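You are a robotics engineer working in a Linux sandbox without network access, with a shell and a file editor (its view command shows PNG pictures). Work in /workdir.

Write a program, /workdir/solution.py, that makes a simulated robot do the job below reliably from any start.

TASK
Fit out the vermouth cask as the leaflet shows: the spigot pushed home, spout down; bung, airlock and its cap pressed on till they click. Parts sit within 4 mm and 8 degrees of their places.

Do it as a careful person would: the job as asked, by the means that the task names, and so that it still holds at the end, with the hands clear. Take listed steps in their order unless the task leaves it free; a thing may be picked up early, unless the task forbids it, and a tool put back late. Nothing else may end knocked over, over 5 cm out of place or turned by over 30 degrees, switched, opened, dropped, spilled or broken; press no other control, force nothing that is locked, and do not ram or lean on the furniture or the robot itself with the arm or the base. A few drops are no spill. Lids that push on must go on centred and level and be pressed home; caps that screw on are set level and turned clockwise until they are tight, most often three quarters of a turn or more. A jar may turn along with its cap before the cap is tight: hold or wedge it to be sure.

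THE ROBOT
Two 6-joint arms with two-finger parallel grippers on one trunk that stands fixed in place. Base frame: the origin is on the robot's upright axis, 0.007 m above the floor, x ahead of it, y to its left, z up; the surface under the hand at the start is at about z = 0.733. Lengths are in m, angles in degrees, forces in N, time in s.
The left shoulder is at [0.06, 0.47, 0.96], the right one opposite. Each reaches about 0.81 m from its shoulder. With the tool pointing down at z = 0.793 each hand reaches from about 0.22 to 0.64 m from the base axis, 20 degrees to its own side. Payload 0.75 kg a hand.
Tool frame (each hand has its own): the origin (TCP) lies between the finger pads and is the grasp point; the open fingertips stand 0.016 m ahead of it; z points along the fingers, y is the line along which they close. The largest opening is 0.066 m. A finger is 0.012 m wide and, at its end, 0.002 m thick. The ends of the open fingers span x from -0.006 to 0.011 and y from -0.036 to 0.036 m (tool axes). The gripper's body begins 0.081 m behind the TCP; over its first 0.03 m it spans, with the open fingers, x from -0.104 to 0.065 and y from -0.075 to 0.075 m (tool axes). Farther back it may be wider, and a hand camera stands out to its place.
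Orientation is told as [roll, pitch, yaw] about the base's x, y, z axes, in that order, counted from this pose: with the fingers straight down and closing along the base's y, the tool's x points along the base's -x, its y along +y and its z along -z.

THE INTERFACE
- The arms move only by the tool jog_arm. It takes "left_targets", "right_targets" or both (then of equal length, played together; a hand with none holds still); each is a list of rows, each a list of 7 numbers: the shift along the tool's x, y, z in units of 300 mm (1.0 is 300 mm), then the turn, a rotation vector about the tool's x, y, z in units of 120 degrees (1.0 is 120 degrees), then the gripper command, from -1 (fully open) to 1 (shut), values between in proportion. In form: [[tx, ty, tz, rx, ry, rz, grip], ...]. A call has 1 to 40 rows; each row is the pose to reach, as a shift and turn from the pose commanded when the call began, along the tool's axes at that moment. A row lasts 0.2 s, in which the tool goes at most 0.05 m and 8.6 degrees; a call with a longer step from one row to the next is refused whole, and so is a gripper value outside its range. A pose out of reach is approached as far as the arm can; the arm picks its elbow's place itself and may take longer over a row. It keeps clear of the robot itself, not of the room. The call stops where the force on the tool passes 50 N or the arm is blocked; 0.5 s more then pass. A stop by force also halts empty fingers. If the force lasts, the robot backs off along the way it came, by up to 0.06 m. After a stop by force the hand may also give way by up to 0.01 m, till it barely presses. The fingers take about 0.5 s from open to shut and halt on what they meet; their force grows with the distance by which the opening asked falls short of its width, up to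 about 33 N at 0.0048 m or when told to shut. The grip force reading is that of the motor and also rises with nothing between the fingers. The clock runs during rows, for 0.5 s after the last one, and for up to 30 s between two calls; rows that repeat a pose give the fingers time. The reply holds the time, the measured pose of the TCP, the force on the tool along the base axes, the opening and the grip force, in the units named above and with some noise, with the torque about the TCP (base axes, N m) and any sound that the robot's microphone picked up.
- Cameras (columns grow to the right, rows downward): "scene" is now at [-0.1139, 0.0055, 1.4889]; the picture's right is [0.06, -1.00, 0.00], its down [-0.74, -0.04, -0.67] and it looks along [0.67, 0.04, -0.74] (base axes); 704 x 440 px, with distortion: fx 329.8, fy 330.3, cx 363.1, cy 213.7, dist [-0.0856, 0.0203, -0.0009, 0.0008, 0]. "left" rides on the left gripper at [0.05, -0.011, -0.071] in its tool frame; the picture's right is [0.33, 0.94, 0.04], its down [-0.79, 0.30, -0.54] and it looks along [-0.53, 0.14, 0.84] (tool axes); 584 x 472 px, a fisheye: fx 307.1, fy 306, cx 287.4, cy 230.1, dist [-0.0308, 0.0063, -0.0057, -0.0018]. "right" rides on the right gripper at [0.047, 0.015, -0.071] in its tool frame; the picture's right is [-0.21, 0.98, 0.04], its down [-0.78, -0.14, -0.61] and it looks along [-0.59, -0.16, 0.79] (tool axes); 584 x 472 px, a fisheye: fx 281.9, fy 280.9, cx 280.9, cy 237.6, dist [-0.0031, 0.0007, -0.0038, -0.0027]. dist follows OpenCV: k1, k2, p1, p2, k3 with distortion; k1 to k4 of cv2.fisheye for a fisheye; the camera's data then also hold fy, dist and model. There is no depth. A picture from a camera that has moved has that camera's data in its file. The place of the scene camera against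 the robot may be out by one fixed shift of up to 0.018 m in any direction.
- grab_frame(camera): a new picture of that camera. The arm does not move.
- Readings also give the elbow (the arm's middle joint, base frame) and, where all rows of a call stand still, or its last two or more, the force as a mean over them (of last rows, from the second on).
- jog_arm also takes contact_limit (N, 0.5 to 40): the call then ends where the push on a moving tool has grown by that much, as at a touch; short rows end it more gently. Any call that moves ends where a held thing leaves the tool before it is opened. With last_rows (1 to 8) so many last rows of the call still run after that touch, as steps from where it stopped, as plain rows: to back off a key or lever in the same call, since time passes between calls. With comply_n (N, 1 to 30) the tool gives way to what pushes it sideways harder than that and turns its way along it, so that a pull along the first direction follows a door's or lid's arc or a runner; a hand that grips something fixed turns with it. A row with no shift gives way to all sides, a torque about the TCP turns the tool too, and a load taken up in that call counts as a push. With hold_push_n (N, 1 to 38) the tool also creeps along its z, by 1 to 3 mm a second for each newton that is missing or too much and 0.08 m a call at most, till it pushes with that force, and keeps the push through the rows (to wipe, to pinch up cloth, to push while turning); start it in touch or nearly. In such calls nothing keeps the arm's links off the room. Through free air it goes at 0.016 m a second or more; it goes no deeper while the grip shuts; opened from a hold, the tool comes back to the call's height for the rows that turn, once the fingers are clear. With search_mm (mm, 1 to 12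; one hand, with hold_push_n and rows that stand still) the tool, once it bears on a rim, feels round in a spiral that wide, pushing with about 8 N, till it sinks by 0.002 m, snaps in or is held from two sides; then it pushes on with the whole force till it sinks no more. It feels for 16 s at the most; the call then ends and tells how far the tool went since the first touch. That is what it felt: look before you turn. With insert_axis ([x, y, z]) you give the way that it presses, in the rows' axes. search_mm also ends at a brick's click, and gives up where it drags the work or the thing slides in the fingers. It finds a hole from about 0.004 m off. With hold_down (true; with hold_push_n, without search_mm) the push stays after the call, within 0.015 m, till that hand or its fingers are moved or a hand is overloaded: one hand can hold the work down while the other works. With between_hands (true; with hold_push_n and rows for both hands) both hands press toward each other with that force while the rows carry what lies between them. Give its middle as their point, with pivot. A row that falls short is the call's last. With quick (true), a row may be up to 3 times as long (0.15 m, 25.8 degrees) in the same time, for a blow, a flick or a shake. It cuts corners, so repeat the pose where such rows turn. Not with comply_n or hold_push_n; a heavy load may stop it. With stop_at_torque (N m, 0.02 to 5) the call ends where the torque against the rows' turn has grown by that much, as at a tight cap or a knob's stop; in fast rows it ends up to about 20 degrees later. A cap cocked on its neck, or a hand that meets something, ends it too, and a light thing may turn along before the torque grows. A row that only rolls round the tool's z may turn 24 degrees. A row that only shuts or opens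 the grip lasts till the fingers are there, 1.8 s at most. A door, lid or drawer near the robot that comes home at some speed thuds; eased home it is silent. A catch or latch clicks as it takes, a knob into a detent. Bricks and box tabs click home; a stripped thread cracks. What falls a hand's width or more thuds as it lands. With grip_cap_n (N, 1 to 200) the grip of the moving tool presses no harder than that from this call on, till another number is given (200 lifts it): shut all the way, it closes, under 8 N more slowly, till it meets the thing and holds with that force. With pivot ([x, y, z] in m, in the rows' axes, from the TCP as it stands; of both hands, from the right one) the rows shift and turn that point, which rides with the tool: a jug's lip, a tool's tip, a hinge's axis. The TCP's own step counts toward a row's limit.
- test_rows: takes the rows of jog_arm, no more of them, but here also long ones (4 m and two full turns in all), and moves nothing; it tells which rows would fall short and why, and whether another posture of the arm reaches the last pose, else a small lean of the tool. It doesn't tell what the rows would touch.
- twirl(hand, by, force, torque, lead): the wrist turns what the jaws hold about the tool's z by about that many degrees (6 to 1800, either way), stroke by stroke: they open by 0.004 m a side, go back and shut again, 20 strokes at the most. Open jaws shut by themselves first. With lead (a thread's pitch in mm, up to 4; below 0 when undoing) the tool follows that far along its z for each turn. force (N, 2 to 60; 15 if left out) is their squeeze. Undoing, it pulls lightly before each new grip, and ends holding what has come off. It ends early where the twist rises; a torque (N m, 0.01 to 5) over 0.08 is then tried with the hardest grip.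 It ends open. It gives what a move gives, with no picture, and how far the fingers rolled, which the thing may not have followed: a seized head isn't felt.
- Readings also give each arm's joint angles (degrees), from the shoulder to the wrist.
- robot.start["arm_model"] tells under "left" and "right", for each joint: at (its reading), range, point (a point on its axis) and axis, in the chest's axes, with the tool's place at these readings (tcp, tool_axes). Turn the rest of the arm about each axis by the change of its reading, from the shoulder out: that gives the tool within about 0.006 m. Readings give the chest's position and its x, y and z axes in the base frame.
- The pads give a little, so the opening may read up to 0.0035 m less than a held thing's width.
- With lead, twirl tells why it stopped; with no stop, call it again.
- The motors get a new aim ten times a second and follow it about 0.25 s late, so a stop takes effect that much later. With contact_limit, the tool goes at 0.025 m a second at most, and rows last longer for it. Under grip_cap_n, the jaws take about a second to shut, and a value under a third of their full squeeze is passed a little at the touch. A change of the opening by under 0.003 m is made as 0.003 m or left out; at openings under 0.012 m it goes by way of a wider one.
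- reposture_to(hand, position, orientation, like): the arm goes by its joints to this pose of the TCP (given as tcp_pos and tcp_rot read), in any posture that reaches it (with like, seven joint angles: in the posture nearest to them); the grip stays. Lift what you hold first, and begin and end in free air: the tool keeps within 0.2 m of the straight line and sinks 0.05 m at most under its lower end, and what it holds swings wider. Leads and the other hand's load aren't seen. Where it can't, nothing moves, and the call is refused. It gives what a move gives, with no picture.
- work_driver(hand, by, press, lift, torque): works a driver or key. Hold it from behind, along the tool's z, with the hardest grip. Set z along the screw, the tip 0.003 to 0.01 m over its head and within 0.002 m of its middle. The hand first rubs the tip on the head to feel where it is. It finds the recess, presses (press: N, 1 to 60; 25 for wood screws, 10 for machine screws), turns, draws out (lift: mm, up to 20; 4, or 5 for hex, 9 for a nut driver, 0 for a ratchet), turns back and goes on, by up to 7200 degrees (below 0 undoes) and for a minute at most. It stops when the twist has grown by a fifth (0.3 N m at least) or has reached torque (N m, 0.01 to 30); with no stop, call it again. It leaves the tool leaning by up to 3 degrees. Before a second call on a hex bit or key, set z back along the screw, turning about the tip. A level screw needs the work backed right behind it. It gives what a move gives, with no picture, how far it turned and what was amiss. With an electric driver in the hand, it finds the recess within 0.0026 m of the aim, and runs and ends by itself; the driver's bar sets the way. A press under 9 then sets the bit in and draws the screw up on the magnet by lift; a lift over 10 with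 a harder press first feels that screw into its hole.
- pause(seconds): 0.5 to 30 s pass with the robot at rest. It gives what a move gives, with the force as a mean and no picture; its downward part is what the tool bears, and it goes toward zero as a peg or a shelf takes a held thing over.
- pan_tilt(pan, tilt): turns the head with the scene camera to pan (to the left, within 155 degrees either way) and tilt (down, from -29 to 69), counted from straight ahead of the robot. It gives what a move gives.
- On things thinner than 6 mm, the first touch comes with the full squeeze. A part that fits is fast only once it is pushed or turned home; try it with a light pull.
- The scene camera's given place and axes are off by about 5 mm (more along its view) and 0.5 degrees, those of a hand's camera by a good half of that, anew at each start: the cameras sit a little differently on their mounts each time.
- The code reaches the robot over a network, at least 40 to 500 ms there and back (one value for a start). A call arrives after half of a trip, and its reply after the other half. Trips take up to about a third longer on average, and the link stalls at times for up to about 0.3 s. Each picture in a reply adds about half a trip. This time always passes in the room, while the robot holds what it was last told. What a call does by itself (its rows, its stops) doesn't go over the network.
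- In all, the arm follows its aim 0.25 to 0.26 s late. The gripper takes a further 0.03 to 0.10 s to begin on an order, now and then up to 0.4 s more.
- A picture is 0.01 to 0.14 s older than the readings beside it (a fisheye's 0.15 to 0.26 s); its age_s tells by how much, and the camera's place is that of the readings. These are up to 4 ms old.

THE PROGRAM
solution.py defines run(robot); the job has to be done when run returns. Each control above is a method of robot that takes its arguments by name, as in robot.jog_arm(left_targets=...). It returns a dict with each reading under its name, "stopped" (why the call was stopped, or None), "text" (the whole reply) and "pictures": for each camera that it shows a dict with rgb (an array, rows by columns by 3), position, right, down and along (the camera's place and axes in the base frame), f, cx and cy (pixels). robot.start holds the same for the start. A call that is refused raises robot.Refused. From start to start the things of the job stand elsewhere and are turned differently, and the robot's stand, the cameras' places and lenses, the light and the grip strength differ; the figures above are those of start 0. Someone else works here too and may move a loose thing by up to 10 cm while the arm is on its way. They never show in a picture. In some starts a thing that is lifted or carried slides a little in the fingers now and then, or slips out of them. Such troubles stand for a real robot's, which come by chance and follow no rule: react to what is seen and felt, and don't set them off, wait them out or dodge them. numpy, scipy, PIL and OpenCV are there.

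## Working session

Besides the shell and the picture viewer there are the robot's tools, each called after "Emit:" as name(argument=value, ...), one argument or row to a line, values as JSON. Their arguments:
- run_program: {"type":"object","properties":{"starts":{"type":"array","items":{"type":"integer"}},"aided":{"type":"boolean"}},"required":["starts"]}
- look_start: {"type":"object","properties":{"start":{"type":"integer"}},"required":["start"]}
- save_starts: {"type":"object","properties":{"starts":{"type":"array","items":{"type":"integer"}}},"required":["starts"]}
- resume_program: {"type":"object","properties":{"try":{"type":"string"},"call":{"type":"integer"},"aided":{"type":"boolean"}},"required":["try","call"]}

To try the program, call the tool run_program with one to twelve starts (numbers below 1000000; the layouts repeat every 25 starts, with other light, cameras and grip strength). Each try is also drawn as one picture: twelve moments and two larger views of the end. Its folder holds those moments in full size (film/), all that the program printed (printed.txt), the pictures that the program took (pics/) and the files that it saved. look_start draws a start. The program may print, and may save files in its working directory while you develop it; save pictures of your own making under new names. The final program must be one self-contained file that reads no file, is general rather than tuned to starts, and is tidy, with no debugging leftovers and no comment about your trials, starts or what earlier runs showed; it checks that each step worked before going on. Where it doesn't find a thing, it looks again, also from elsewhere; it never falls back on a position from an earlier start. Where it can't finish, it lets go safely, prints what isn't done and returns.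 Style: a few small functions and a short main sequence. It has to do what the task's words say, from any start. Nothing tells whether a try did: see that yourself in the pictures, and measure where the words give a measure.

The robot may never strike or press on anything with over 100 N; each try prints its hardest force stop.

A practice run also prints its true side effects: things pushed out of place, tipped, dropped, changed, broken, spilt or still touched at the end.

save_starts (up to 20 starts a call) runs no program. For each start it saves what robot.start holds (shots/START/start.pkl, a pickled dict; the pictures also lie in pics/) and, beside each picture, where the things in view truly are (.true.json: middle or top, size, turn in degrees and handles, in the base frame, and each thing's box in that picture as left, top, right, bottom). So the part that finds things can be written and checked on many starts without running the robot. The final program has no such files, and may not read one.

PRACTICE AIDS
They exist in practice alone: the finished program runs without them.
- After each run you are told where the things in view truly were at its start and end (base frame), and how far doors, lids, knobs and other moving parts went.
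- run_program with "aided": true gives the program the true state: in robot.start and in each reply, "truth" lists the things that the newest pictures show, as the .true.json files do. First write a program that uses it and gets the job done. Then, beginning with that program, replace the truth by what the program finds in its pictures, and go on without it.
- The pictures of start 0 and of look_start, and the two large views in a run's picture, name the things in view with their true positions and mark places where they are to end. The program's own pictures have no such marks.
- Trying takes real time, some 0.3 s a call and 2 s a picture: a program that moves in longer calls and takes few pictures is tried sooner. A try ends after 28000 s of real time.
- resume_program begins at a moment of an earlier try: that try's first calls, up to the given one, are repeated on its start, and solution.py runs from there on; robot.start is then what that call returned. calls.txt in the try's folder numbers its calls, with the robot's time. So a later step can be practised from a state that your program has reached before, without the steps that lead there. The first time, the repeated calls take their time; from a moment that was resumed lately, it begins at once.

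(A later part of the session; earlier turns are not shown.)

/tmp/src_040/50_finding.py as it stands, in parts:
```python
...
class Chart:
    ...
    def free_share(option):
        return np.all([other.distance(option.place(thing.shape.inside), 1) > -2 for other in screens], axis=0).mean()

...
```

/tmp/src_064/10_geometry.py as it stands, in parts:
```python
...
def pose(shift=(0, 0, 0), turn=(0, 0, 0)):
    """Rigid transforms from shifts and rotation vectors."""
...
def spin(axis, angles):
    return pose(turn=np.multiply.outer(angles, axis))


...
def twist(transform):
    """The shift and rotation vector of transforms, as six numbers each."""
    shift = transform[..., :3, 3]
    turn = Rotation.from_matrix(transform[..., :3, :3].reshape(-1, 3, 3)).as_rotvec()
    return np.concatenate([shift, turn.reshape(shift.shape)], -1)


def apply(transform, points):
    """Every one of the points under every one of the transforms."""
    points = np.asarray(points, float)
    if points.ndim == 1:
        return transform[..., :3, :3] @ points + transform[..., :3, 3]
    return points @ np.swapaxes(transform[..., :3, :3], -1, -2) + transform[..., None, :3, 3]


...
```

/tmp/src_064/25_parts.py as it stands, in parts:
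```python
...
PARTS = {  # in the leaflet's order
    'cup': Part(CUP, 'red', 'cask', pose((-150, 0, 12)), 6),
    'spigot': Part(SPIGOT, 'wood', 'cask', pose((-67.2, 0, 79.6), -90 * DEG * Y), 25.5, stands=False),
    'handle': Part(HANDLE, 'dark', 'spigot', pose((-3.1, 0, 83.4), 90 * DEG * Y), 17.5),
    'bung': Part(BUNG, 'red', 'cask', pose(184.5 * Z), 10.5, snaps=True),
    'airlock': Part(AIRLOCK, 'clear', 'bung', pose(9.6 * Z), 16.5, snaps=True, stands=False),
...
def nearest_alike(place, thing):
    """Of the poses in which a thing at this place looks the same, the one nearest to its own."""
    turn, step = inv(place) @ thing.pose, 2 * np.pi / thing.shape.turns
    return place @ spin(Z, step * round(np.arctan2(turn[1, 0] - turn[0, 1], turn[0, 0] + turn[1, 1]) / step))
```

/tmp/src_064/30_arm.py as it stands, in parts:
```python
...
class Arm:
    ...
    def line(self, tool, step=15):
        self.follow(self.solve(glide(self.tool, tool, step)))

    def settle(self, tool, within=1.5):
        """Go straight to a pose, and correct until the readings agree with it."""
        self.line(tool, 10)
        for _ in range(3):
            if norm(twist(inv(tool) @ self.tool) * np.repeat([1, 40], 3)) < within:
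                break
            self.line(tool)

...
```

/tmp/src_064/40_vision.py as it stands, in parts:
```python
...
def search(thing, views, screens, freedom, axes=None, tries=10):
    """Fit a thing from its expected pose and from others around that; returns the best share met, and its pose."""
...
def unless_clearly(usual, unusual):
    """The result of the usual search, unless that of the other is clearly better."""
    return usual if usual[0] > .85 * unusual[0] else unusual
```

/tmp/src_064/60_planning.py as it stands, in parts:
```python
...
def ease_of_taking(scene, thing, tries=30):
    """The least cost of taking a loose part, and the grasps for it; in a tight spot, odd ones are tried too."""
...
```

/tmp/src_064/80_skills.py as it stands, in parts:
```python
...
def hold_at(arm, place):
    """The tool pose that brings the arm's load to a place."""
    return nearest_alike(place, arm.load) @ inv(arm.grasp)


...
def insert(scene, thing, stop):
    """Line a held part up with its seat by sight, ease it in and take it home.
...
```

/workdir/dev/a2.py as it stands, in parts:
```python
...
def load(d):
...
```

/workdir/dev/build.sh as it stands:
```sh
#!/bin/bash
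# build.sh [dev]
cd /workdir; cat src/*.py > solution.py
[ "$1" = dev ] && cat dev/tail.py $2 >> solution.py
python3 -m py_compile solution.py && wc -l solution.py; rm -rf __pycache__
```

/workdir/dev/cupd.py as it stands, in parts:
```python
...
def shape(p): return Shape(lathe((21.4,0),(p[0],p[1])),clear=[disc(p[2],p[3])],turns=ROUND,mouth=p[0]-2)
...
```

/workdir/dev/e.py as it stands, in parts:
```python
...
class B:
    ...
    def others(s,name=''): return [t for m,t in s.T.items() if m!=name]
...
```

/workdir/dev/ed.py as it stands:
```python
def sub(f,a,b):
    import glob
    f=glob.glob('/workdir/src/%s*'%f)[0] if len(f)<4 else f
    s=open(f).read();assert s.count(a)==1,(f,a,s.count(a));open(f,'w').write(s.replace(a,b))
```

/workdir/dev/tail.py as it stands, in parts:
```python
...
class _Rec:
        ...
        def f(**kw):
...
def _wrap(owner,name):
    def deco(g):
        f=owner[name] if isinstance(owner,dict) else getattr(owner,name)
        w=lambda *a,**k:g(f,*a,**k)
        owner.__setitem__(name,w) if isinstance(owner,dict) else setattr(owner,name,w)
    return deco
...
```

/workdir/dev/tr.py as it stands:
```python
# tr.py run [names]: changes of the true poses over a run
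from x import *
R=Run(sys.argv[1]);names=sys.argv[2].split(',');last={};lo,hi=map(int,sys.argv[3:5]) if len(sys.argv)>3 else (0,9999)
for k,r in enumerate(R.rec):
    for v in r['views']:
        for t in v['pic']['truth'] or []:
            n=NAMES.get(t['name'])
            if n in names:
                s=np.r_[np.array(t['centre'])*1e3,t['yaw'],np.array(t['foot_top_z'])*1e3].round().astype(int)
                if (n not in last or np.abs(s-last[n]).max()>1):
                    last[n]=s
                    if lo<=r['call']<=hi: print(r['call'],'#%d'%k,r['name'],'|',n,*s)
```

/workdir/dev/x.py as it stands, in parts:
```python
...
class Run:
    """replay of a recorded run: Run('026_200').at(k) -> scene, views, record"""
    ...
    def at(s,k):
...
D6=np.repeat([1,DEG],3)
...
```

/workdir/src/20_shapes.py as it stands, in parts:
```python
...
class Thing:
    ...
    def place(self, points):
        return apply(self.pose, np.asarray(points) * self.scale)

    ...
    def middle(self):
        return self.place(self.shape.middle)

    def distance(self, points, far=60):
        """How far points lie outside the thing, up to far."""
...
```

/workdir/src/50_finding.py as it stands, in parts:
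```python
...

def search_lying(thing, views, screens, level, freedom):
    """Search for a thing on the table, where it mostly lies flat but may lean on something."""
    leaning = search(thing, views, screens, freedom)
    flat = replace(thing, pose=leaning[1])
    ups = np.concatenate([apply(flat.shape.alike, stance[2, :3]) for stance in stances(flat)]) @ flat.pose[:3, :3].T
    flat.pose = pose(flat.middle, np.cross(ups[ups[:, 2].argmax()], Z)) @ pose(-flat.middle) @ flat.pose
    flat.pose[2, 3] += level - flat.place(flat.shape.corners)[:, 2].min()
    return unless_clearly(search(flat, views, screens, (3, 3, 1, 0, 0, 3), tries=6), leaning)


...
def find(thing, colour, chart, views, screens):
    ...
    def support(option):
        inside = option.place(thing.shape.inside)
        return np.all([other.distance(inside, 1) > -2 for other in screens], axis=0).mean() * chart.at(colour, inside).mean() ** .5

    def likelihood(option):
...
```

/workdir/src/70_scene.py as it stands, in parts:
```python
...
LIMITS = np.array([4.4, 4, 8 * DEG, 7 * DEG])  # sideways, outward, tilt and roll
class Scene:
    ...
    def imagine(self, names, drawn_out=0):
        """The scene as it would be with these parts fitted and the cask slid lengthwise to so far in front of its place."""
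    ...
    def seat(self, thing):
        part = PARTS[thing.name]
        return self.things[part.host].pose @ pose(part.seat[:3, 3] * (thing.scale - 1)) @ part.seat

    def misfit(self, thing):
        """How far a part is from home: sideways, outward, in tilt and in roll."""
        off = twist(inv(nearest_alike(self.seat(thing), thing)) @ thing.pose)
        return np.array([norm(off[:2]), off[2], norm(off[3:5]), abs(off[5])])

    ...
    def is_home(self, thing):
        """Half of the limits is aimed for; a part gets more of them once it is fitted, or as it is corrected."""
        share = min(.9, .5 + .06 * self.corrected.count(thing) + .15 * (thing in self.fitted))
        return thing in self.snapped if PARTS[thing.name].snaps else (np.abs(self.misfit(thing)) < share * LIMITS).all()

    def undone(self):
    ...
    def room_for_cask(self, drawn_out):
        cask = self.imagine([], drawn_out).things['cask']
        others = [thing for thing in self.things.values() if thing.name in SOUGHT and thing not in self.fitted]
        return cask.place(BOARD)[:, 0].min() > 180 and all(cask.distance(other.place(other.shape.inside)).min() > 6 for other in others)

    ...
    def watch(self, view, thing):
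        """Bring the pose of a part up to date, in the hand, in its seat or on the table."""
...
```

```bash
cd /workdir/dev; for s in 930 935 939; do echo == $s; awk '/INSERT.*cup/{f=1} /VISIT.*spigot/{exit} f' ../runs/066_start$s/log.txt | grep -v "settle\|survey" | awk '!/ cask \[0.[5-9]/' | sed 's/  */ /g; s/ q \[.*//; s/\] \[[^]]*\] misfit/] misfit/' | cut -c1-150; done
```

```text
== 930
[70 167s] INSERT#4 cup left cost 3.5 tilt 20 h 17 w 48.3 at [242. 81. 762.]
[75 180s] watch#5 cup hand [0.74, 0.75] misfit [ 0.7 1.9 19.9 0.3 -0.1 -0.1]
[77 182s] watch#6 cup hand [0.76, 0.76] misfit [ 0.1 1.7 11.3 -0.1 0.2 0.1]
[80 186s] watch#7 cup hand [0.74, 0.73] misfit [-0.1 -0.5 1.1 -0.2 0.5 -0.1]
[88 197s] watch#8 cup table [0.51, 0.55] misfit [ 1.7 0. -10.9 -0.3 0. -0.2]
[88 197s] VISIT#9 cup right cost 4.8 tilt 17 h 22 w 48.3 at [242. 80. 750.]
[98 225s] watch#10 cup table [0.46, 0.47] misfit [ 2.3 -0.9 -10.6 -0.3 0. -0. ]
[104 235s] SETBACK the right hand missed the cup ['assemble', 'fit_parts', 'carry', 'take'] [64.2, 65.6]
[165 359s] STOCK#12 cup [241. 80. 766.] z1.00; missing []
[165 359s] VISIT#13 cup right cost 5.0 tilt 4 h 21 w 48.3 at [241. 80. 754.]
[170 399s] watch#14 cup table [0.51, 0.59] misfit [ -4.5 -1.3 -10.4 0. -0. -0.1]
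[179 413s] SETBACK the right hand missed the cup ['assemble', 'bring_out', 'carry', 'take'] [64.2, 65.8]
[240 538s] STOCK#16 cup [241. 81. 765.] z1.00; missing []
[240 538s] VISIT#17 cup right cost 6.4 tilt 13 h 22 w 48.3 at [240. 81. 753.]
[245 580s] watch#18 cup table [0.58, 0.48] misfit [-2.1 -1.7 -6.5 -2. 4.1 -0.3]
[248 585s] width 45.9
[249 587s] SET_DOWN#19 cup right cost 4.8 tilt 15 h 22 w 48.3 at [ 325. -220. 750.]
[254 603s] watch#20 cup hand [0.49, 0.78] [ 2.1 0.1 -6.9 -1.6 3.3 -0.8]
[260 612s] watch#21 cup table [0.87, 0.87] [ 0.2 0. -0. 0. 0.4 -0.3]
[260 612s] VISIT#22 cup right cost 3.1 tilt 10 h 17 w 48.3 at [ 326. -218. 750.]
[265 626s] watch#23 cup table [0.8, 0.8] [-1.4 -0.7 0. -0. 0. 0.1]
[268 631s] width 45.8
[269 632s] INSERT#24 cup right cost 4.1 tilt 10 h 17 w 48.3 at [242. 81. 762.]
[273 639s] watch#25 cup hand [0.75, 0.76] misfit [ 0.4 0.4 19.2 0.6 -0.8 -0.4]
[275 641s] watch#26 cup hand [0.74, 0.74] misfit [-0.4 0.1 11.1 0.4 -0.1 -0.1]
[278 645s] watch#27 cup hand [0.73, 0.72] misfit [-0. 0.8 -0.1 0.3 -0.3 -0.2]
[286 657s] watch#28 cup table [0.77, 0.4] misfit [-2.4 -0.3 2.4 -0.1 -1.4 0. ]
[286 657s] VISIT#29 cup right cost 4.0 tilt 9 h 17 w 48.3 at [243. 79. 764.]
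[290 662s] watch#30 cup seat [0.84, 0.84, 0.83] misfit [-2.1 -0.1 0. -0.1 -0.1 0.3]
== 935
[71 194s] INSERT#4 cup left cost 1.2 tilt 10 h 18 w 51.4 at [382. 95. 754.]
[77 214s] watch#5 cup hand [0.65, 0.66] misfit [-0.2 0.4 21. 0.2 -0.7 -0.2]
[79 216s] watch#6 cup hand [0.67, 0.67] misfit [-0.3 -1.2 12.7 0. -0.5 -0.3]
[83 223s] watch#7 cup hand [0.69, 0.69] misfit [ 1.5 -0.3 0.6 0.1 -0.5 -0.4]
[93 240s] watch#8 cup table [0.48, 0.33] misfit [-6.4 1.7 5. 0.1 1.1 0.5]
[93 240s] VISIT#9 cup left cost 0.9 tilt 21 h 18 w 51.4 at [386. 91. 759.]
[97 247s] watch#10 cup table [0.48, 0.42] misfit [ -2.2 0.4 -10.4 0. -0.1 -0.2]
[100 253s] width 55.1
[101 255s] INSERT#11 cup left cost 1.1 tilt 20 h 18 w 51.4 at [381. 96. 754.]
[104 259s] SETBACK the cask is not where it was ['carry', 'insert', 'inspect', 'spot_cask'] [55.1, 65.9]
[104 259s] cask [0.03] [ 0. 0. 0. -0. 0. 0.]
[104 259s] SET_DOWN#12 cup left cost 0.9 tilt 21 h 18 w 51.4 at [386. 91. 759.]
[107 263s] watch#13 cup hand [0.3, 0.53] misfit [-8.5 -3.9 36.4 -7.3 6.9 0. ]
[116 279s] watch#14 cup seat [0.63, 0.76, 0.75] misfit [-0.8 1.3 -0. 0. 0.1 -0.4]
[172 414s] STOCK#16 missing []
== 939
[70 173s] INSERT#4 cup left cost 1.2 tilt 20 h 17 w 48.6 at [354. 147. 757.]
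[74 181s] watch#5 cup hand [0.83, 0.83] misfit [-2.2 2.6 21.9 0.2 0.2 0.1]
[76 183s] watch#6 cup hand [0.81, 0.82] misfit [ 1.8 -0.6 11.4 0.1 -0.1 -0. ]
[79 188s] watch#7 cup hand [0.8, 0.82] misfit [ 0.2 0.3 1.3 0.1 -0.1 0. ]
[88 201s] watch#8 cup table [0.51, 0.41] misfit [-5.9 -0.9 5. -0.8 1.8 -0.1]
[88 201s] VISIT#9 cup left cost 0.9 tilt 19 h 17 w 48.6 at [360. 149. 761.]
[92 206s] watch#10 cup table [0.64, 0.54] misfit [-6.4 -1.2 3.4 -1.1 5.3 0.1]
[95 212s] width 47.1
[96 214s] INSERT#11 cup left cost 1.2 tilt 20 h 17 w 48.6 at [354. 148. 756.]
[99 217s] watch#12 cup hand [0.66, 0.73] misfit [-1. -1.3 21.5 -1.6 3.3 0.2]
[101 219s] watch#13 cup hand [0.79, 0.82] misfit [-0.2 0.7 12.7 0.7 1.7 0.2]
[104 223s] watch#14 cup hand [0.82, 0.82] misfit [-1. 0.2 2.6 -0. 0.3 -0.2]
[112 235s] watch#15 cup table [0.53, 0.51] misfit [ 0.6 0.7 -13. -0.1 0. -0. ]
[112 235s] VISIT#16 cup left cost 4.7 tilt 9 h 19 w 48.6 at [354. 147. 743.]
[116 243s] watch#17 cup table [0.48, 0.49] misfit [ -2. -6.1 -10.5 -0.1 0. -0.2]
[122 255s] SETBACK the left hand missed the cup ['assemble', 'fit_parts', 'carry', 'take'] [65.7, 66.0]
[183 383s] STOCK#19 missing []
[183 383s] VISIT#20 cup left cost 5.6 tilt 10 h 17 w 48.6 at [356. 152. 745.]
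[190 429s] watch#21 cup table [0.4, 0.48] misfit [ 6.1 -1.7 -12.8 -0.1 0.1 -0. ]
[193 434s] width 52.4
[194 436s] INSERT#22 cup left cost 2.8 tilt 10 h 17 w 48.6 at [356. 147. 756.]
[197 439s] SETBACK the cask is not where it was ['carry', 'insert', 'inspect', 'spot_cask'] [52.4, 66.0]
[197 439s] cask [0.26] [ 0. -0. 0. -0. 0. -0.]
[197 439s] SET_DOWN#23 cup left cost 5.6 tilt 10 h 17 w 48.6 at [356. 152. 745.]
[200 442s] watch#24 cup hand [0.31, 0.68] misfit [ 2.3 -0.8 26.6 -4.4 -1. 0.4]
[209 457s] watch#25 cup seat [0.86, 0.86, 0.8] misfit [ 2.2 -3.8 -0.1 0.2 0.2 -0.3]
[270 587s] STOCK#27 cask [354. 53. 838.] z1.00; missing []
```

```bash
cd /workdir/dev; python tr.py 066_946 cap,float,cask | head -20; grep "STOCK\|SETBACK\|VISIT.*cap" ../runs/066_start946/log.txt | head -8 | cut -c1-330; grep -B7 -A2 "stopped" ../runs/066_start935/log.txt | cut -c1-170 | head -14;  grep -B4 "SETBACK the cask" ../runs/066_start929/log.txt | cut -c1-170; python tr.py 066_929 cask 0 200
```

```text
60 #0 None | cask 347 179 841 -88 742 940
60 #0 None | float 376 -187 768 104 742 793
60 #0 None | cap 594 71 755 -128 742 768
67 #3 cap | cap 638 9 755 -128 742 768
327 #56 float | float 394 180 1045 165 1019 1071
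329 #57 float | float 395 182 1036 164 1011 1062
332 #58 float | float 393 181 1023 164 997 1049
338 #59 float | float 394 179 992 164 966 1018
346 #62 float | float 393 181 992 164 966 1018
355 #63 float | float 395 181 992 170 966 1018
[60 118s] STOCK#1 cask [342. 177. 841.] z1.00; leaflet [600. 372. 886.] z1.00; table [500.   0. 717.] z1.00; block [477. -47. 782.] z0.00; rest [359. 352. 763.] z1.00; cup [453. 317. 754.] z1.00; spigot [362. 507. 755.] z0.02; handle [ 569. -203.  762.] z1.00; bung [325.  42. 755.] z1.00; float [ 372. -188.  768.] z1.00; cap [58
[60 118s] VISIT#2 cap left cost 3.4 tilt 30 h 22 w 31.9 at [589.  70. 742.] q [-41.  56.  53.  15.  44. -30.]
[67 162s] SETBACK the cap is not where it should be ['bring_out', 'carry', 'visit', 'watch'] [48.0, 66.0]
[126 282s] STOCK#5 cap [634.   8. 754.] z1.00; missing []
[355 727s] SETBACK the float is not where it should be ['correct', 'push_home', 'inspect', 'watch'] [25.9, 52.1]
[415 844s] STOCK#65 float [389. 179. 990.] z1.00; missing []
[415 844s] SETBACK no hand can take the cap to its seat ['run', 'assemble', 'fit_parts', 'plan_carry'] [66.0, 66.0]
[474 990s] STOCK#67 missing []
[524 1245s]   push 8 F [-1.3  1.5  1.9] [ 0.3 -0.4  1.8 -0.   0.1 -0.1] w 31.1
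[525 1245s]   cask [0.75] [-0.1  0.2 -0.  -0.   0.  -0. ]
[525 1245s]   watch#86 cap hand [0.52, 0.52] [ 0.4 -0.   0.1  0.   0.   0. ] misfit [ 0.5 -0.3  1.5 -0.   0.1 -0.1]
[527 1249s]   push 6 F [ 8.6 -6.5  8.7] [0.1 0.9 1.2 0.3 0.1 0. ] w 31.1
[528 1251s]   push 12 F [ 8.2 -5.7 12.1] [ 0.5  0.2  0.8  0.2 -0.1  0.2] w 31.1
[529 1252s]   push 18 F [12.1 -9.5 19.5] [ 0.5 -0.2  0.6  0.1 -0.1 -0. ] w 31.1
[530 1254s]   push 24 F [ 17.1 -12.1  26.8] [ 0.3 -0.7  0.4 -0.   0.   0. ] w 31.1
[531 1255s]    TEXT jog_arm ['heard: snap', 'stopped in row 3 (left hand): the force on the tool passed its limit at 50 N (the readings are from after the stop); the comm
[532 1256s] SETBACK stopped in row 3 (left hand): the force on the tool passed its limit at 50 N (the readings are from after the stop); the commanded pose is now the mea
[536 1262s]   cask [0.79] [ 0.4 -0.1  0.   0.  -0.   0.1]
[536 1262s]   watch#87 cap seat [0.65, 0.66, 0.63] [-0.2  1.4  0.9  0.1 -0.1  0.2] misfit [ 0.1  0.5 -0.   0.1  0.1  0.1]
[72 167s]   watch#5 cup hand [0.75, 0.76] [ 0.4  1.3  0.4  0.2 -0.5  0. ]
[73 169s]   settle 1 [-0.4 -0.1  1.   0.2 -0.2  0. ] F [2.9 4.8 4.6]
[78 175s]   watch#6 cup table [0.88, 0.87] [-0.1  0.4  0.3  0.2 -0.  -0. ]
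[78 175s] VISIT#7 cup left cost 1.1 tilt 10 h 17 w 48.4 at [265.  20. 740.] q [-67.  47.  68.   2.  75.  12.]
[86 195s] SETBACK the cask is not where it was ['fit_parts', 'carry', 'visit', 'spot_cask'] [65.9, 63.2]
60 #0 None | cask 332 129 832 -103 739 925
148 #8 None | cask 248 142 832 -102 739 925
170 #13 cup | cask 328 125 832 -103 739 925
```

```bash
cd /workdir/dev; cat > /tmp/e5.py <<'EOF'
import sys; sys.path.insert(0,'/workdir/dev')
from ed import sub
sub('50', """    return unless_clearly(search(flat, views, screens, (3, 3, 1, 0, 0, 3), tries=6), leaning)
""", """    met, place = search(flat, views, screens, (3, 3, 1, 0, 0, 3), tries=6)
    return unless_clearly((met * free_share(flat, screens) ** 3, place), leaning)
""")
sub('50', """def search_lying(""", """def free_share(thing, screens):
    \"\"\"The share of a thing that lies in none of the others.\"\"\"
    inside = thing.place(thing.shape.inside)
    return np.all([other.distance(inside, 1) > -2 for other in screens if other.name != thing.name], axis=0).mean()


def search_lying(""")
sub('50', """        inside = option.place(thing.shape.inside)
        return np.all([other.distance(inside, 1) > -2 for other in screens], axis=0).mean() * chart.at(colour, inside).mean() ** .5
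""", """        return free_share(option, screens) * chart.at(colour, option.place(thing.shape.inside)).mean() ** .5
""")
sub('70', """        return thing in self.snapped if PARTS[thing.name].snaps else (np.abs(self.misfit(thing)) < share * LIMITS).all()
""", """        limits = LIMITS if thing.name == 'cup' else LIMITS * [2, 1, 1, 1]  # the others are centred by their seats
        return thing in self.snapped if PARTS[thing.name].snaps else (np.abs(self.misfit(thing)) < share * limits).all()
""")
EOF
python /tmp/e5.py; python - <<'EOF'
from x import *
for n,ks in(('066_930',(8,28)),('066_935',(8,10)),('066_939',(8,10,15))):
    R=Run(n)
    for k in ks:
        S,V,r=R.at(k);t=S.things['cup'];o=lambda:(twist(inv(nearest_alike(S.seat(t),t))@t.pose)/D6)[:5];a=o();S.watch(V[0],t);tr={q['name']:q for q in V[0].picture['truth']}['copper drip cup']
        print(n,k,a,'->',o(),'z mid %.0f true'%t.middle[2],tr['centre'][2],tr['foot_top_z'])
S,V,r=Run('066_946').at(5);cap=S.things['cap'];print(ease_of_taking(S,cap)[0])
for n in('block','cask','leaflet','handle'):
    t=S.things.pop(n);print('without',n,ease_of_taking(S,cap,5)[0]);S.things[n]=t
print([(w,bool(S.room_for_cask(w)),round(ease_of_taking(S.imagine([],w),cap,3)[0],1)) for w in range(-45,91,15)])
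EOF
```

```text
066_930 8 [ 4.9 -1.1  4.8 -0.2 -0.2] -> [ 4.7 -1.3  4.6 -0.4 -0.3] z mid 778 true 0.778 [0.76, 0.796]
066_930 28 [-3.6 -0.4  4.  -0.3 -0.2] -> [-2.4 -0.2  2.2  0.3 -1.2] z mid 777 true 0.774 [0.761, 0.786]
066_935 8 [-5.3  1.9  5.2 -0.1  0.2] -> [-6.4  1.7  5.   0.1  1.1] z mid 772 true 0.771 [0.751, 0.79]
066_935 10 [-6.4  1.7  5.   0.1  1.1] -> [-6.6  1.7  3.9  1.7  5.7] z mid 771 true 0.771 [0.751, 0.79]
066_939 8 [-5.  -1.3  4.9  0.2  0.2] -> [-5.9 -0.9  2.7 -1.2  4.4] z mid 771 true 0.771 [0.753, 0.789]
066_939 10 [-5.9 -0.9  5.  -0.8  1.8] -> [-6.3 -1.3  3.9 -1.6  4.3] z mid 773 true 0.771 [0.753, 0.789]
066_939 15 [-5.3 -1.8  5.2  0.   0.5] -> [-8.2 -2.3  5.1  1.7  1.6] z mid 773 true 0.771 [0.753, 0.789]
inf
without block inf
without cask 8.200424240203237
without leaflet inf
without handle inf
[(-45, True, np.float64(inf)), (-30, True, np.float64(inf)), (-15, True, np.float64(inf)), (0, True, np.float64(inf)), (15, True, np.float64(inf)), (30, False, np.float64(inf)), (45, False, np.float64(inf)), (60, False, np.float64(9.4)), (75, False, np.float64(inf)), (90, False, np.float64(inf))]
```

```bash
cd /workdir/dev; cat > badcup.py <<'EOF'
@_wrap(globals(),'push_home')
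def _(f,S,a,place):
    if a.load.name=='cup' and not _ST.get('bad'):
        _ST['bad']=1;a.line(hold_at(a,place@pose(8*Z)),3);place=place@pose(apply(spin(Z,S.cask_place[0,3]),4*X));a.settle(hold_at(a,place@pose(8*Z)));place=place@pose(1.5*Z)
    f(S,a,place)
EOF
./build.sh dev dev/badcup.py
```

```text
1662 solution.py
```

Emit:
run_program(
  starts=[954,930,932,935,939,971,943,949],
  aided=true,
)

```text
start 954: the program ran to its end; ended at 1689 s after 705 calls; force stops 0; side effects: none; picture: runs/067_start954/film.png
truly, at the start (base frame, m): vermouth cask middle [0.332, 0.13, 0.832], turned -103.0 degrees; wooden spigot middle [0.261, 0.386, 0.752], turned -174.0 degrees; spigot handle middle [0.593, -0.083, 0.758], turned 102.0 degrees; copper drip cup middle [0.314, -0.15, 0.752], turned -25.0 degrees; airlock float middle [0.263, -0.045, 0.764], turned -17.0 degrees; bored bung middle [0.473, -0.242, 0.752], turned -54.0 degrees; airlock body middle [0.324, -0.266, 0.757], turned 21.0 degrees; airlock cap middle [0.22, 0.311, 0.752], turned -38.0 degrees; tap rest middle [0.338, 0.299, 0.759], turned -136.0 degrees; fittings block middle [0.477, -0.091, 0.75], turned -51.0 degrees; leaflet middle [0.601, 0.287, 0.868], turned -81.0 degrees
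truly, at the end (base frame, m): vermouth cask middle [0.332, 0.13, 0.832], turned -103.0 degrees; wooden spigot middle [0.261, 0.386, 0.752], turned -174.0 degrees; spigot handle middle [0.593, -0.083, 0.758], turned 102.0 degrees; copper drip cup middle [0.314, -0.15, 0.752], turned -25.0 degrees; airlock float middle [0.263, -0.045, 0.764], turned -17.0 degrees; bored bung middle [0.473, -0.242, 0.752], turned -54.0 degrees; airlock body middle [0.324, -0.266, 0.757], turned 21.0 degrees; airlock cap middle [0.22, 0.311, 0.752], turned -38.0 degrees; tap rest middle [0.338, 0.299, 0.759], turned -136.0 degrees; leaflet middle [0.601, 0.287, 0.868], turned -81.0 degrees
Looking again, because the leaflet was not found
Looking again, because the leaflet was not found
Looking again, because the leaflet was not found
Looking again, because the leaflet was not found
Looking again, because the leaflet was not found
Looking again, because the leaflet was not found
Looking again, because the leaflet was not found
Looking again, because the leaflet was not found
Looking again, because the leaflet was not found
Looking again, because the leaflet was not found
Looking again, because the leaflet was not found
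Looking again, because the leaflet was not found
Not fitted: cup, spigot, handle, bung, airlock, float, cap
! ! ! ! ! ! ! ! ! ! ! ! | fitted 0 | real 1694 cpu 278

start 930: the program ran to its end; ended at 792 s after 371 calls; force stops 1, the hardest at 50 N; side effects: none; picture: runs/067_start930/film.png
truly, at the start (base frame, m): vermouth cask middle [0.341, 0.093, 0.843], turned -81.0 degrees; wooden spigot middle [0.382, 0.262, 0.762], turned 20.0 degrees; spigot handle middle [0.557, -0.067, 0.769], turned 95.0 degrees; copper drip cup middle [0.235, 0.372, 0.762], turned 175.0 degrees; airlock float middle [0.299, -0.025, 0.774], turned -167.0 degrees; bored bung middle [0.445, -0.213, 0.762], turned -86.0 degrees; airlock body middle [0.227, -0.156, 0.768], turned 104.0 degrees; airlock cap middle [0.374, -0.153, 0.762], turned 26.0 degrees; fittings block middle [0.483, -0.092, 0.76], turned -81.0 degrees; tap rest middle [0.385, 0.371, 0.769], turned -56.0 degrees
truly, at the end (base frame, m): vermouth cask middle [0.341, 0.093, 0.843], turned -81.0 degrees; wooden spigot middle [0.277, 0.082, 0.817], turned -81.0 degrees; spigot handle middle [0.243, 0.077, 0.838], turned 99.0 degrees; copper drip cup middle [0.245, 0.076, 0.774], turned -8.0 degrees; bored bung middle [0.384, 0.099, 0.937], turned -128.0 degrees; airlock body middle [0.384, 0.099, 0.966], turned -131.0 degrees; airlock cap middle [0.384, 0.099, 1.003], turned -2.0 degrees; tap rest middle [0.385, 0.371, 0.769], turned -56.0 degrees; leaflet middle [0.552, 0.364, 0.878], turned -81.0 degrees
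Looking again, because the spigot is not where it should be
All parts are fitted.
cupL > spiL ! spiL > spiL hanR > bunR > ! airR > floL > capL > hanL | fitted 7 | real 1320 cpu 255

start 932: the program ran to its end; ended at 753 s after 374 calls; force stops 0; side effects: none; picture: runs/067_start932/film.png
truly, at the start (base frame, m): vermouth cask middle [0.347, 0.111, 0.834], turned -98.0 degrees; wooden spigot middle [0.295, 0.343, 0.744], turned 69.0 degrees; spigot handle middle [0.38, -0.244, 0.751], turned 113.0 degrees; copper drip cup middle [0.253, 0.361, 0.744], turned -138.0 degrees; airlock float middle [0.344, -0.281, 0.757], turned 62.0 degrees; bored bung middle [0.227, -0.215, 0.744], turned -169.0 degrees; airlock body middle [0.42, -0.023, 0.75], turned -42.0 degrees; airlock cap middle [0.321, -0.148, 0.744], turned 80.0 degrees; fittings block middle [0.456, -0.173, 0.742], turned -91.0 degrees; leaflet middle [0.662, 0.213, 0.856], turned -93.0 degrees; tap rest middle [0.446, 0.333, 0.752], turned -57.0 degrees
truly, at the end (base frame, m): vermouth cask middle [0.347, 0.111, 0.834], turned -98.0 degrees; wooden spigot middle [0.275, 0.122, 0.805], turned -98.0 degrees; spigot handle middle [0.237, 0.127, 0.829], turned -99.0 degrees; copper drip cup middle [0.237, 0.128, 0.757], turned 76.0 degrees; airlock float middle [0.394, 0.105, 0.992], turned 34.0 degrees; bored bung middle [0.395, 0.104, 0.94], turned 65.0 degrees; airlock body middle [0.395, 0.104, 0.972], turned -108.0 degrees; airlock cap middle [0.395, 0.104, 1.013], turned 81.0 degrees; tap rest middle [0.446, 0.333, 0.752], turned -57.0 degrees
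Looking again, because the spigot is not where it should be
All parts are fitted.
cupL > cupL spiL ! spiL > spiL hanR > bunR > airR > floR > floL capL > hanL | fitted 7 | real 1326 cpu 258

start 935: the program ran to its end; ended at 816 s after 341 calls; force stops 0; side effects: none; picture: runs/067_start935/film.png
truly, at the start (base frame, m): vermouth cask middle [0.492, 0.091, 0.84], turned -89.0 degrees; wooden spigot middle [0.488, 0.351, 0.755], turned -89.0 degrees; spigot handle middle [0.31, -0.222, 0.762], turned -18.0 degrees; copper drip cup middle [0.506, 0.265, 0.755], turned -20.0 degrees; airlock float middle [0.418, -0.108, 0.767], turned -38.0 degrees; bored bung middle [0.334, -0.121, 0.755], turned 137.0 degrees; airlock body middle [0.249, -0.212, 0.761], turned 66.0 degrees; airlock cap middle [0.657, -0.175, 0.755], turned -177.0 degrees; fittings block middle [0.541, -0.211, 0.753], turned -79.0 degrees; tap rest middle [0.61, 0.271, 0.762], turned -115.0 degrees
truly, at the end (base frame, m): vermouth cask middle [0.491, 0.091, 0.84], turned -89.0 degrees; wooden spigot middle [0.422, 0.09, 0.813], turned -89.0 degrees; spigot handle middle [0.386, 0.09, 0.835], turned -90.0 degrees; copper drip cup middle [0.388, 0.089, 0.767], turned 83.0 degrees; airlock float middle [0.536, 0.092, 0.991], turned -41.0 degrees; bored bung middle [0.538, 0.092, 0.941], turned 165.0 degrees; airlock body middle [0.538, 0.092, 0.971], turned -107.0 degrees; airlock cap middle [0.538, 0.092, 1.011], turned -139.0 degrees
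All parts are fitted.
cupL > spiL > spiL hanR > bunL > airR > floL > capR _ capL > hanL | fitted 7 | real 1343 cpu 194

start 939: the program ran to its end; ended at 712 s after 340 calls; force stops 0; side effects: none; picture: runs/067_start939/film.png
truly, at the start (base frame, m): vermouth cask middle [0.347, 0.046, 0.837], turned 180.0 degrees; wooden spigot middle [0.38, 0.345, 0.756], turned 163.0 degrees; spigot handle middle [0.32, -0.237, 0.763], turned 3.0 degrees; copper drip cup middle [0.273, 0.309, 0.756], turned 9.0 degrees; airlock float middle [0.613, -0.064, 0.768], turned -93.0 degrees; bored bung middle [0.202, -0.276, 0.756], turned -91.0 degrees; airlock body middle [0.498, -0.016, 0.762], turned -50.0 degrees; airlock cap middle [0.295, -0.307, 0.756], turned -60.0 degrees; fittings block middle [0.419, -0.267, 0.782], turned -151.0 degrees; tap rest middle [0.486, 0.225, 0.763], turned -90.0 degrees
truly, at the end (base frame, m): vermouth cask middle [0.347, 0.046, 0.837], turned 179.0 degrees; wooden spigot middle [0.348, 0.112, 0.811], turned 179.0 degrees; spigot handle middle [0.348, 0.146, 0.832], turned 180.0 degrees; copper drip cup middle [0.349, 0.146, 0.768], turned 172.0 degrees; airlock float middle [0.346, 0.001, 0.98], turned -82.0 degrees; bored bung middle [0.347, 0.002, 0.933], turned 107.0 degrees; airlock body middle [0.347, 0.002, 0.961], turned -172.0 degrees; airlock cap middle [0.347, 0.002, 0.999], turned 36.0 degrees; fittings block middle [0.419, -0.267, 0.782], turned -151.0 degrees; tap rest middle [0.486, 0.225, 0.763], turned -90.0 degrees
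All parts are fitted.
cupL > cupL > spiL > spiL hanR _ hanL > bunR > airR > floR > capR > hanL | fitted 7 | real 1235 cpu 205

start 971: the program ran to its end; ended at 774 s after 367 calls; force stops 0; side effects: none; picture: runs/067_start971/film.png
truly, at the start (base frame, m): vermouth cask middle [0.347, 0.179, 0.841], turned -88.0 degrees; wooden spigot middle [0.37, 0.503, 0.755], turned 4.0 degrees; spigot handle middle [0.573, -0.202, 0.762], turned -164.0 degrees; copper drip cup middle [0.458, 0.318, 0.755], turned 137.0 degrees; airlock float middle [0.376, -0.187, 0.768], turned 104.0 degrees; bored bung middle [0.33, 0.044, 0.755], turned -56.0 degrees; airlock body middle [0.255, -0.14, 0.761], turned -38.0 degrees; airlock cap middle [0.594, 0.071, 0.755], turned -128.0 degrees; fittings block middle [0.481, -0.045, 0.782], turned -110.0 degrees; tap rest middle [0.365, 0.353, 0.763], turned -79.0 degrees
truly, at the end (base frame, m): vermouth cask middle [0.347, 0.179, 0.841], turned -88.0 degrees; wooden spigot middle [0.277, 0.177, 0.813], turned -88.0 degrees; spigot handle middle [0.241, 0.175, 0.836], turned -89.0 degrees; copper drip cup middle [0.242, 0.176, 0.767], turned -149.0 degrees; tap rest middle [0.365, 0.353, 0.763], turned -79.0 degrees; leaflet middle [0.628, 0.376, 0.885], turned -81.0 degrees
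All parts are fitted.
capL _ cupL > cupL > spiL > spiL hanR > bunL > bunL airR > floL > capL > hanL | fitted 7 | real 1294 cpu 199

start 943: the program ran to its end; ended at 608 s after 300 calls; force stops 0; side effects: none; picture: runs/067_start943/film.png
truly, at the start (base frame, m): vermouth cask middle [0.397, -0.001, 0.839], turned -105.0 degrees; wooden spigot middle [0.578, 0.147, 0.753], turned -114.0 degrees; spigot handle middle [0.323, -0.2, 0.76], turned 22.0 degrees; copper drip cup middle [0.304, 0.171, 0.753], turned 22.0 degrees; airlock float middle [0.424, -0.119, 0.765], turned -146.0 degrees; bored bung middle [0.197, -0.172, 0.753], turned 79.0 degrees; airlock body middle [0.374, -0.383, 0.759], turned 126.0 degrees; airlock cap middle [0.266, -0.296, 0.753], turned -159.0 degrees; fittings block middle [0.428, -0.254, 0.751], turned -136.0 degrees; tap rest middle [0.438, 0.254, 0.76], turned -147.0 degrees
truly, at the end (base frame, m): vermouth cask middle [0.396, -0.002, 0.839], turned -105.0 degrees; wooden spigot middle [0.329, 0.016, 0.811], turned -105.0 degrees; spigot handle middle [0.293, 0.025, 0.834], turned 75.0 degrees; copper drip cup middle [0.293, 0.025, 0.765], turned 165.0 degrees; airlock float middle [0.443, -0.014, 0.99], turned 172.0 degrees; bored bung middle [0.441, -0.014, 0.94], turned -63.0 degrees; airlock body middle [0.441, -0.014, 0.97], turned -141.0 degrees; airlock cap middle [0.441, -0.014, 1.01], turned 111.0 degrees; tap rest middle [0.438, 0.254, 0.76], turned -147.0 degrees; fittings block middle [0.428, -0.254, 0.751], turned -136.0 degrees
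All parts are fitted.
cupL > spiL > spiL hanR > bunR > airR > floR > capR > hanL | fitted 7 | real 1153 cpu 184

start 949: the program ran to its end; ended at 3886 s after 1626 calls; force stops 16, the hardest at 50 N; side effects: none; picture: runs/067_start949/film.png
truly, at the start (base frame, m): vermouth cask middle [0.409, 0.057, 0.838], turned -102.0 degrees; wooden spigot middle [0.389, 0.144, 0.757], turned 164.0 degrees; spigot handle middle [0.316, -0.124, 0.764], turned -13.0 degrees; copper drip cup middle [0.518, 0.236, 0.758], turned 57.0 degrees; airlock float middle [0.37, -0.1, 0.769], turned 75.0 degrees; bored bung middle [0.457, -0.062, 0.757], turned -99.0 degrees; airlock body middle [0.298, -0.28, 0.763], turned -72.0 degrees; airlock cap middle [0.407, -0.305, 0.757], turned -156.0 degrees; fittings block middle [0.428, -0.181, 0.783], turned -96.0 degrees; tap rest middle [0.422, 0.32, 0.765], turned -45.0 degrees
truly, at the end (base frame, m): vermouth cask middle [0.43, 0.123, 0.838], turned 32.0 degrees; wooden spigot middle [0.473, 0.061, 0.795], turned 14.0 degrees; spigot handle middle [0.483, 0.021, 0.795], turned 35.0 degrees; copper drip cup middle [0.482, 0.038, 0.769], turned -79.0 degrees; airlock float middle [0.366, -0.1, 0.769], turned 82.0 degrees; bored bung middle [0.407, 0.16, 0.932], turned 10.0 degrees; airlock body middle [0.407, 0.16, 0.961], turned 1.0 degrees; airlock cap middle [0.407, -0.305, 0.757], turned -156.0 degrees; tap rest middle [0.439, 0.333, 0.765], turned -32.0 degrees; fittings block middle [0.428, -0.181, 0.783], turned -96.0 degrees
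Looking again, because the left arm fell short
Looking again, because the left arm fell short
Looking again, because the cask is not where it was
Looking again, because the cask is not where it was
Looking again, because stopped in row 4 (left hand): the force on the tool passed its limit at 50 N (the readings are from after the stop); the commanded pose is now the measured one
Looking again, because the cask is not where it was
Looking again, because no hand can take the airlock to its seat
Looking again, because no hand can take the airlock to its seat
Looking again, because no hand can take the airlock to its seat
Looking again, because no hand can take the airlock to its seat
Looking again, because no hand can take the airlock to its seat
Looking again, because no hand can take the airlock to its seat
Not fitted: airlock, float, cap
spiL _ cupL > spiL > hanR > bunR > ! bunL airR > airL ! airL airL ! ! airL airL ! airL airL ! airL airL airL airL ! ! airL airL > ! airL ! airL airL ! airL airL ! airL airL ! airL airL > ! _ airL ! airL airL ! airL airL ! airL airL ! airL airL ! airL airL ! airL airL ! ! ! ! ! ! ! | fitted 4 | real 5449 cpu 1618
```

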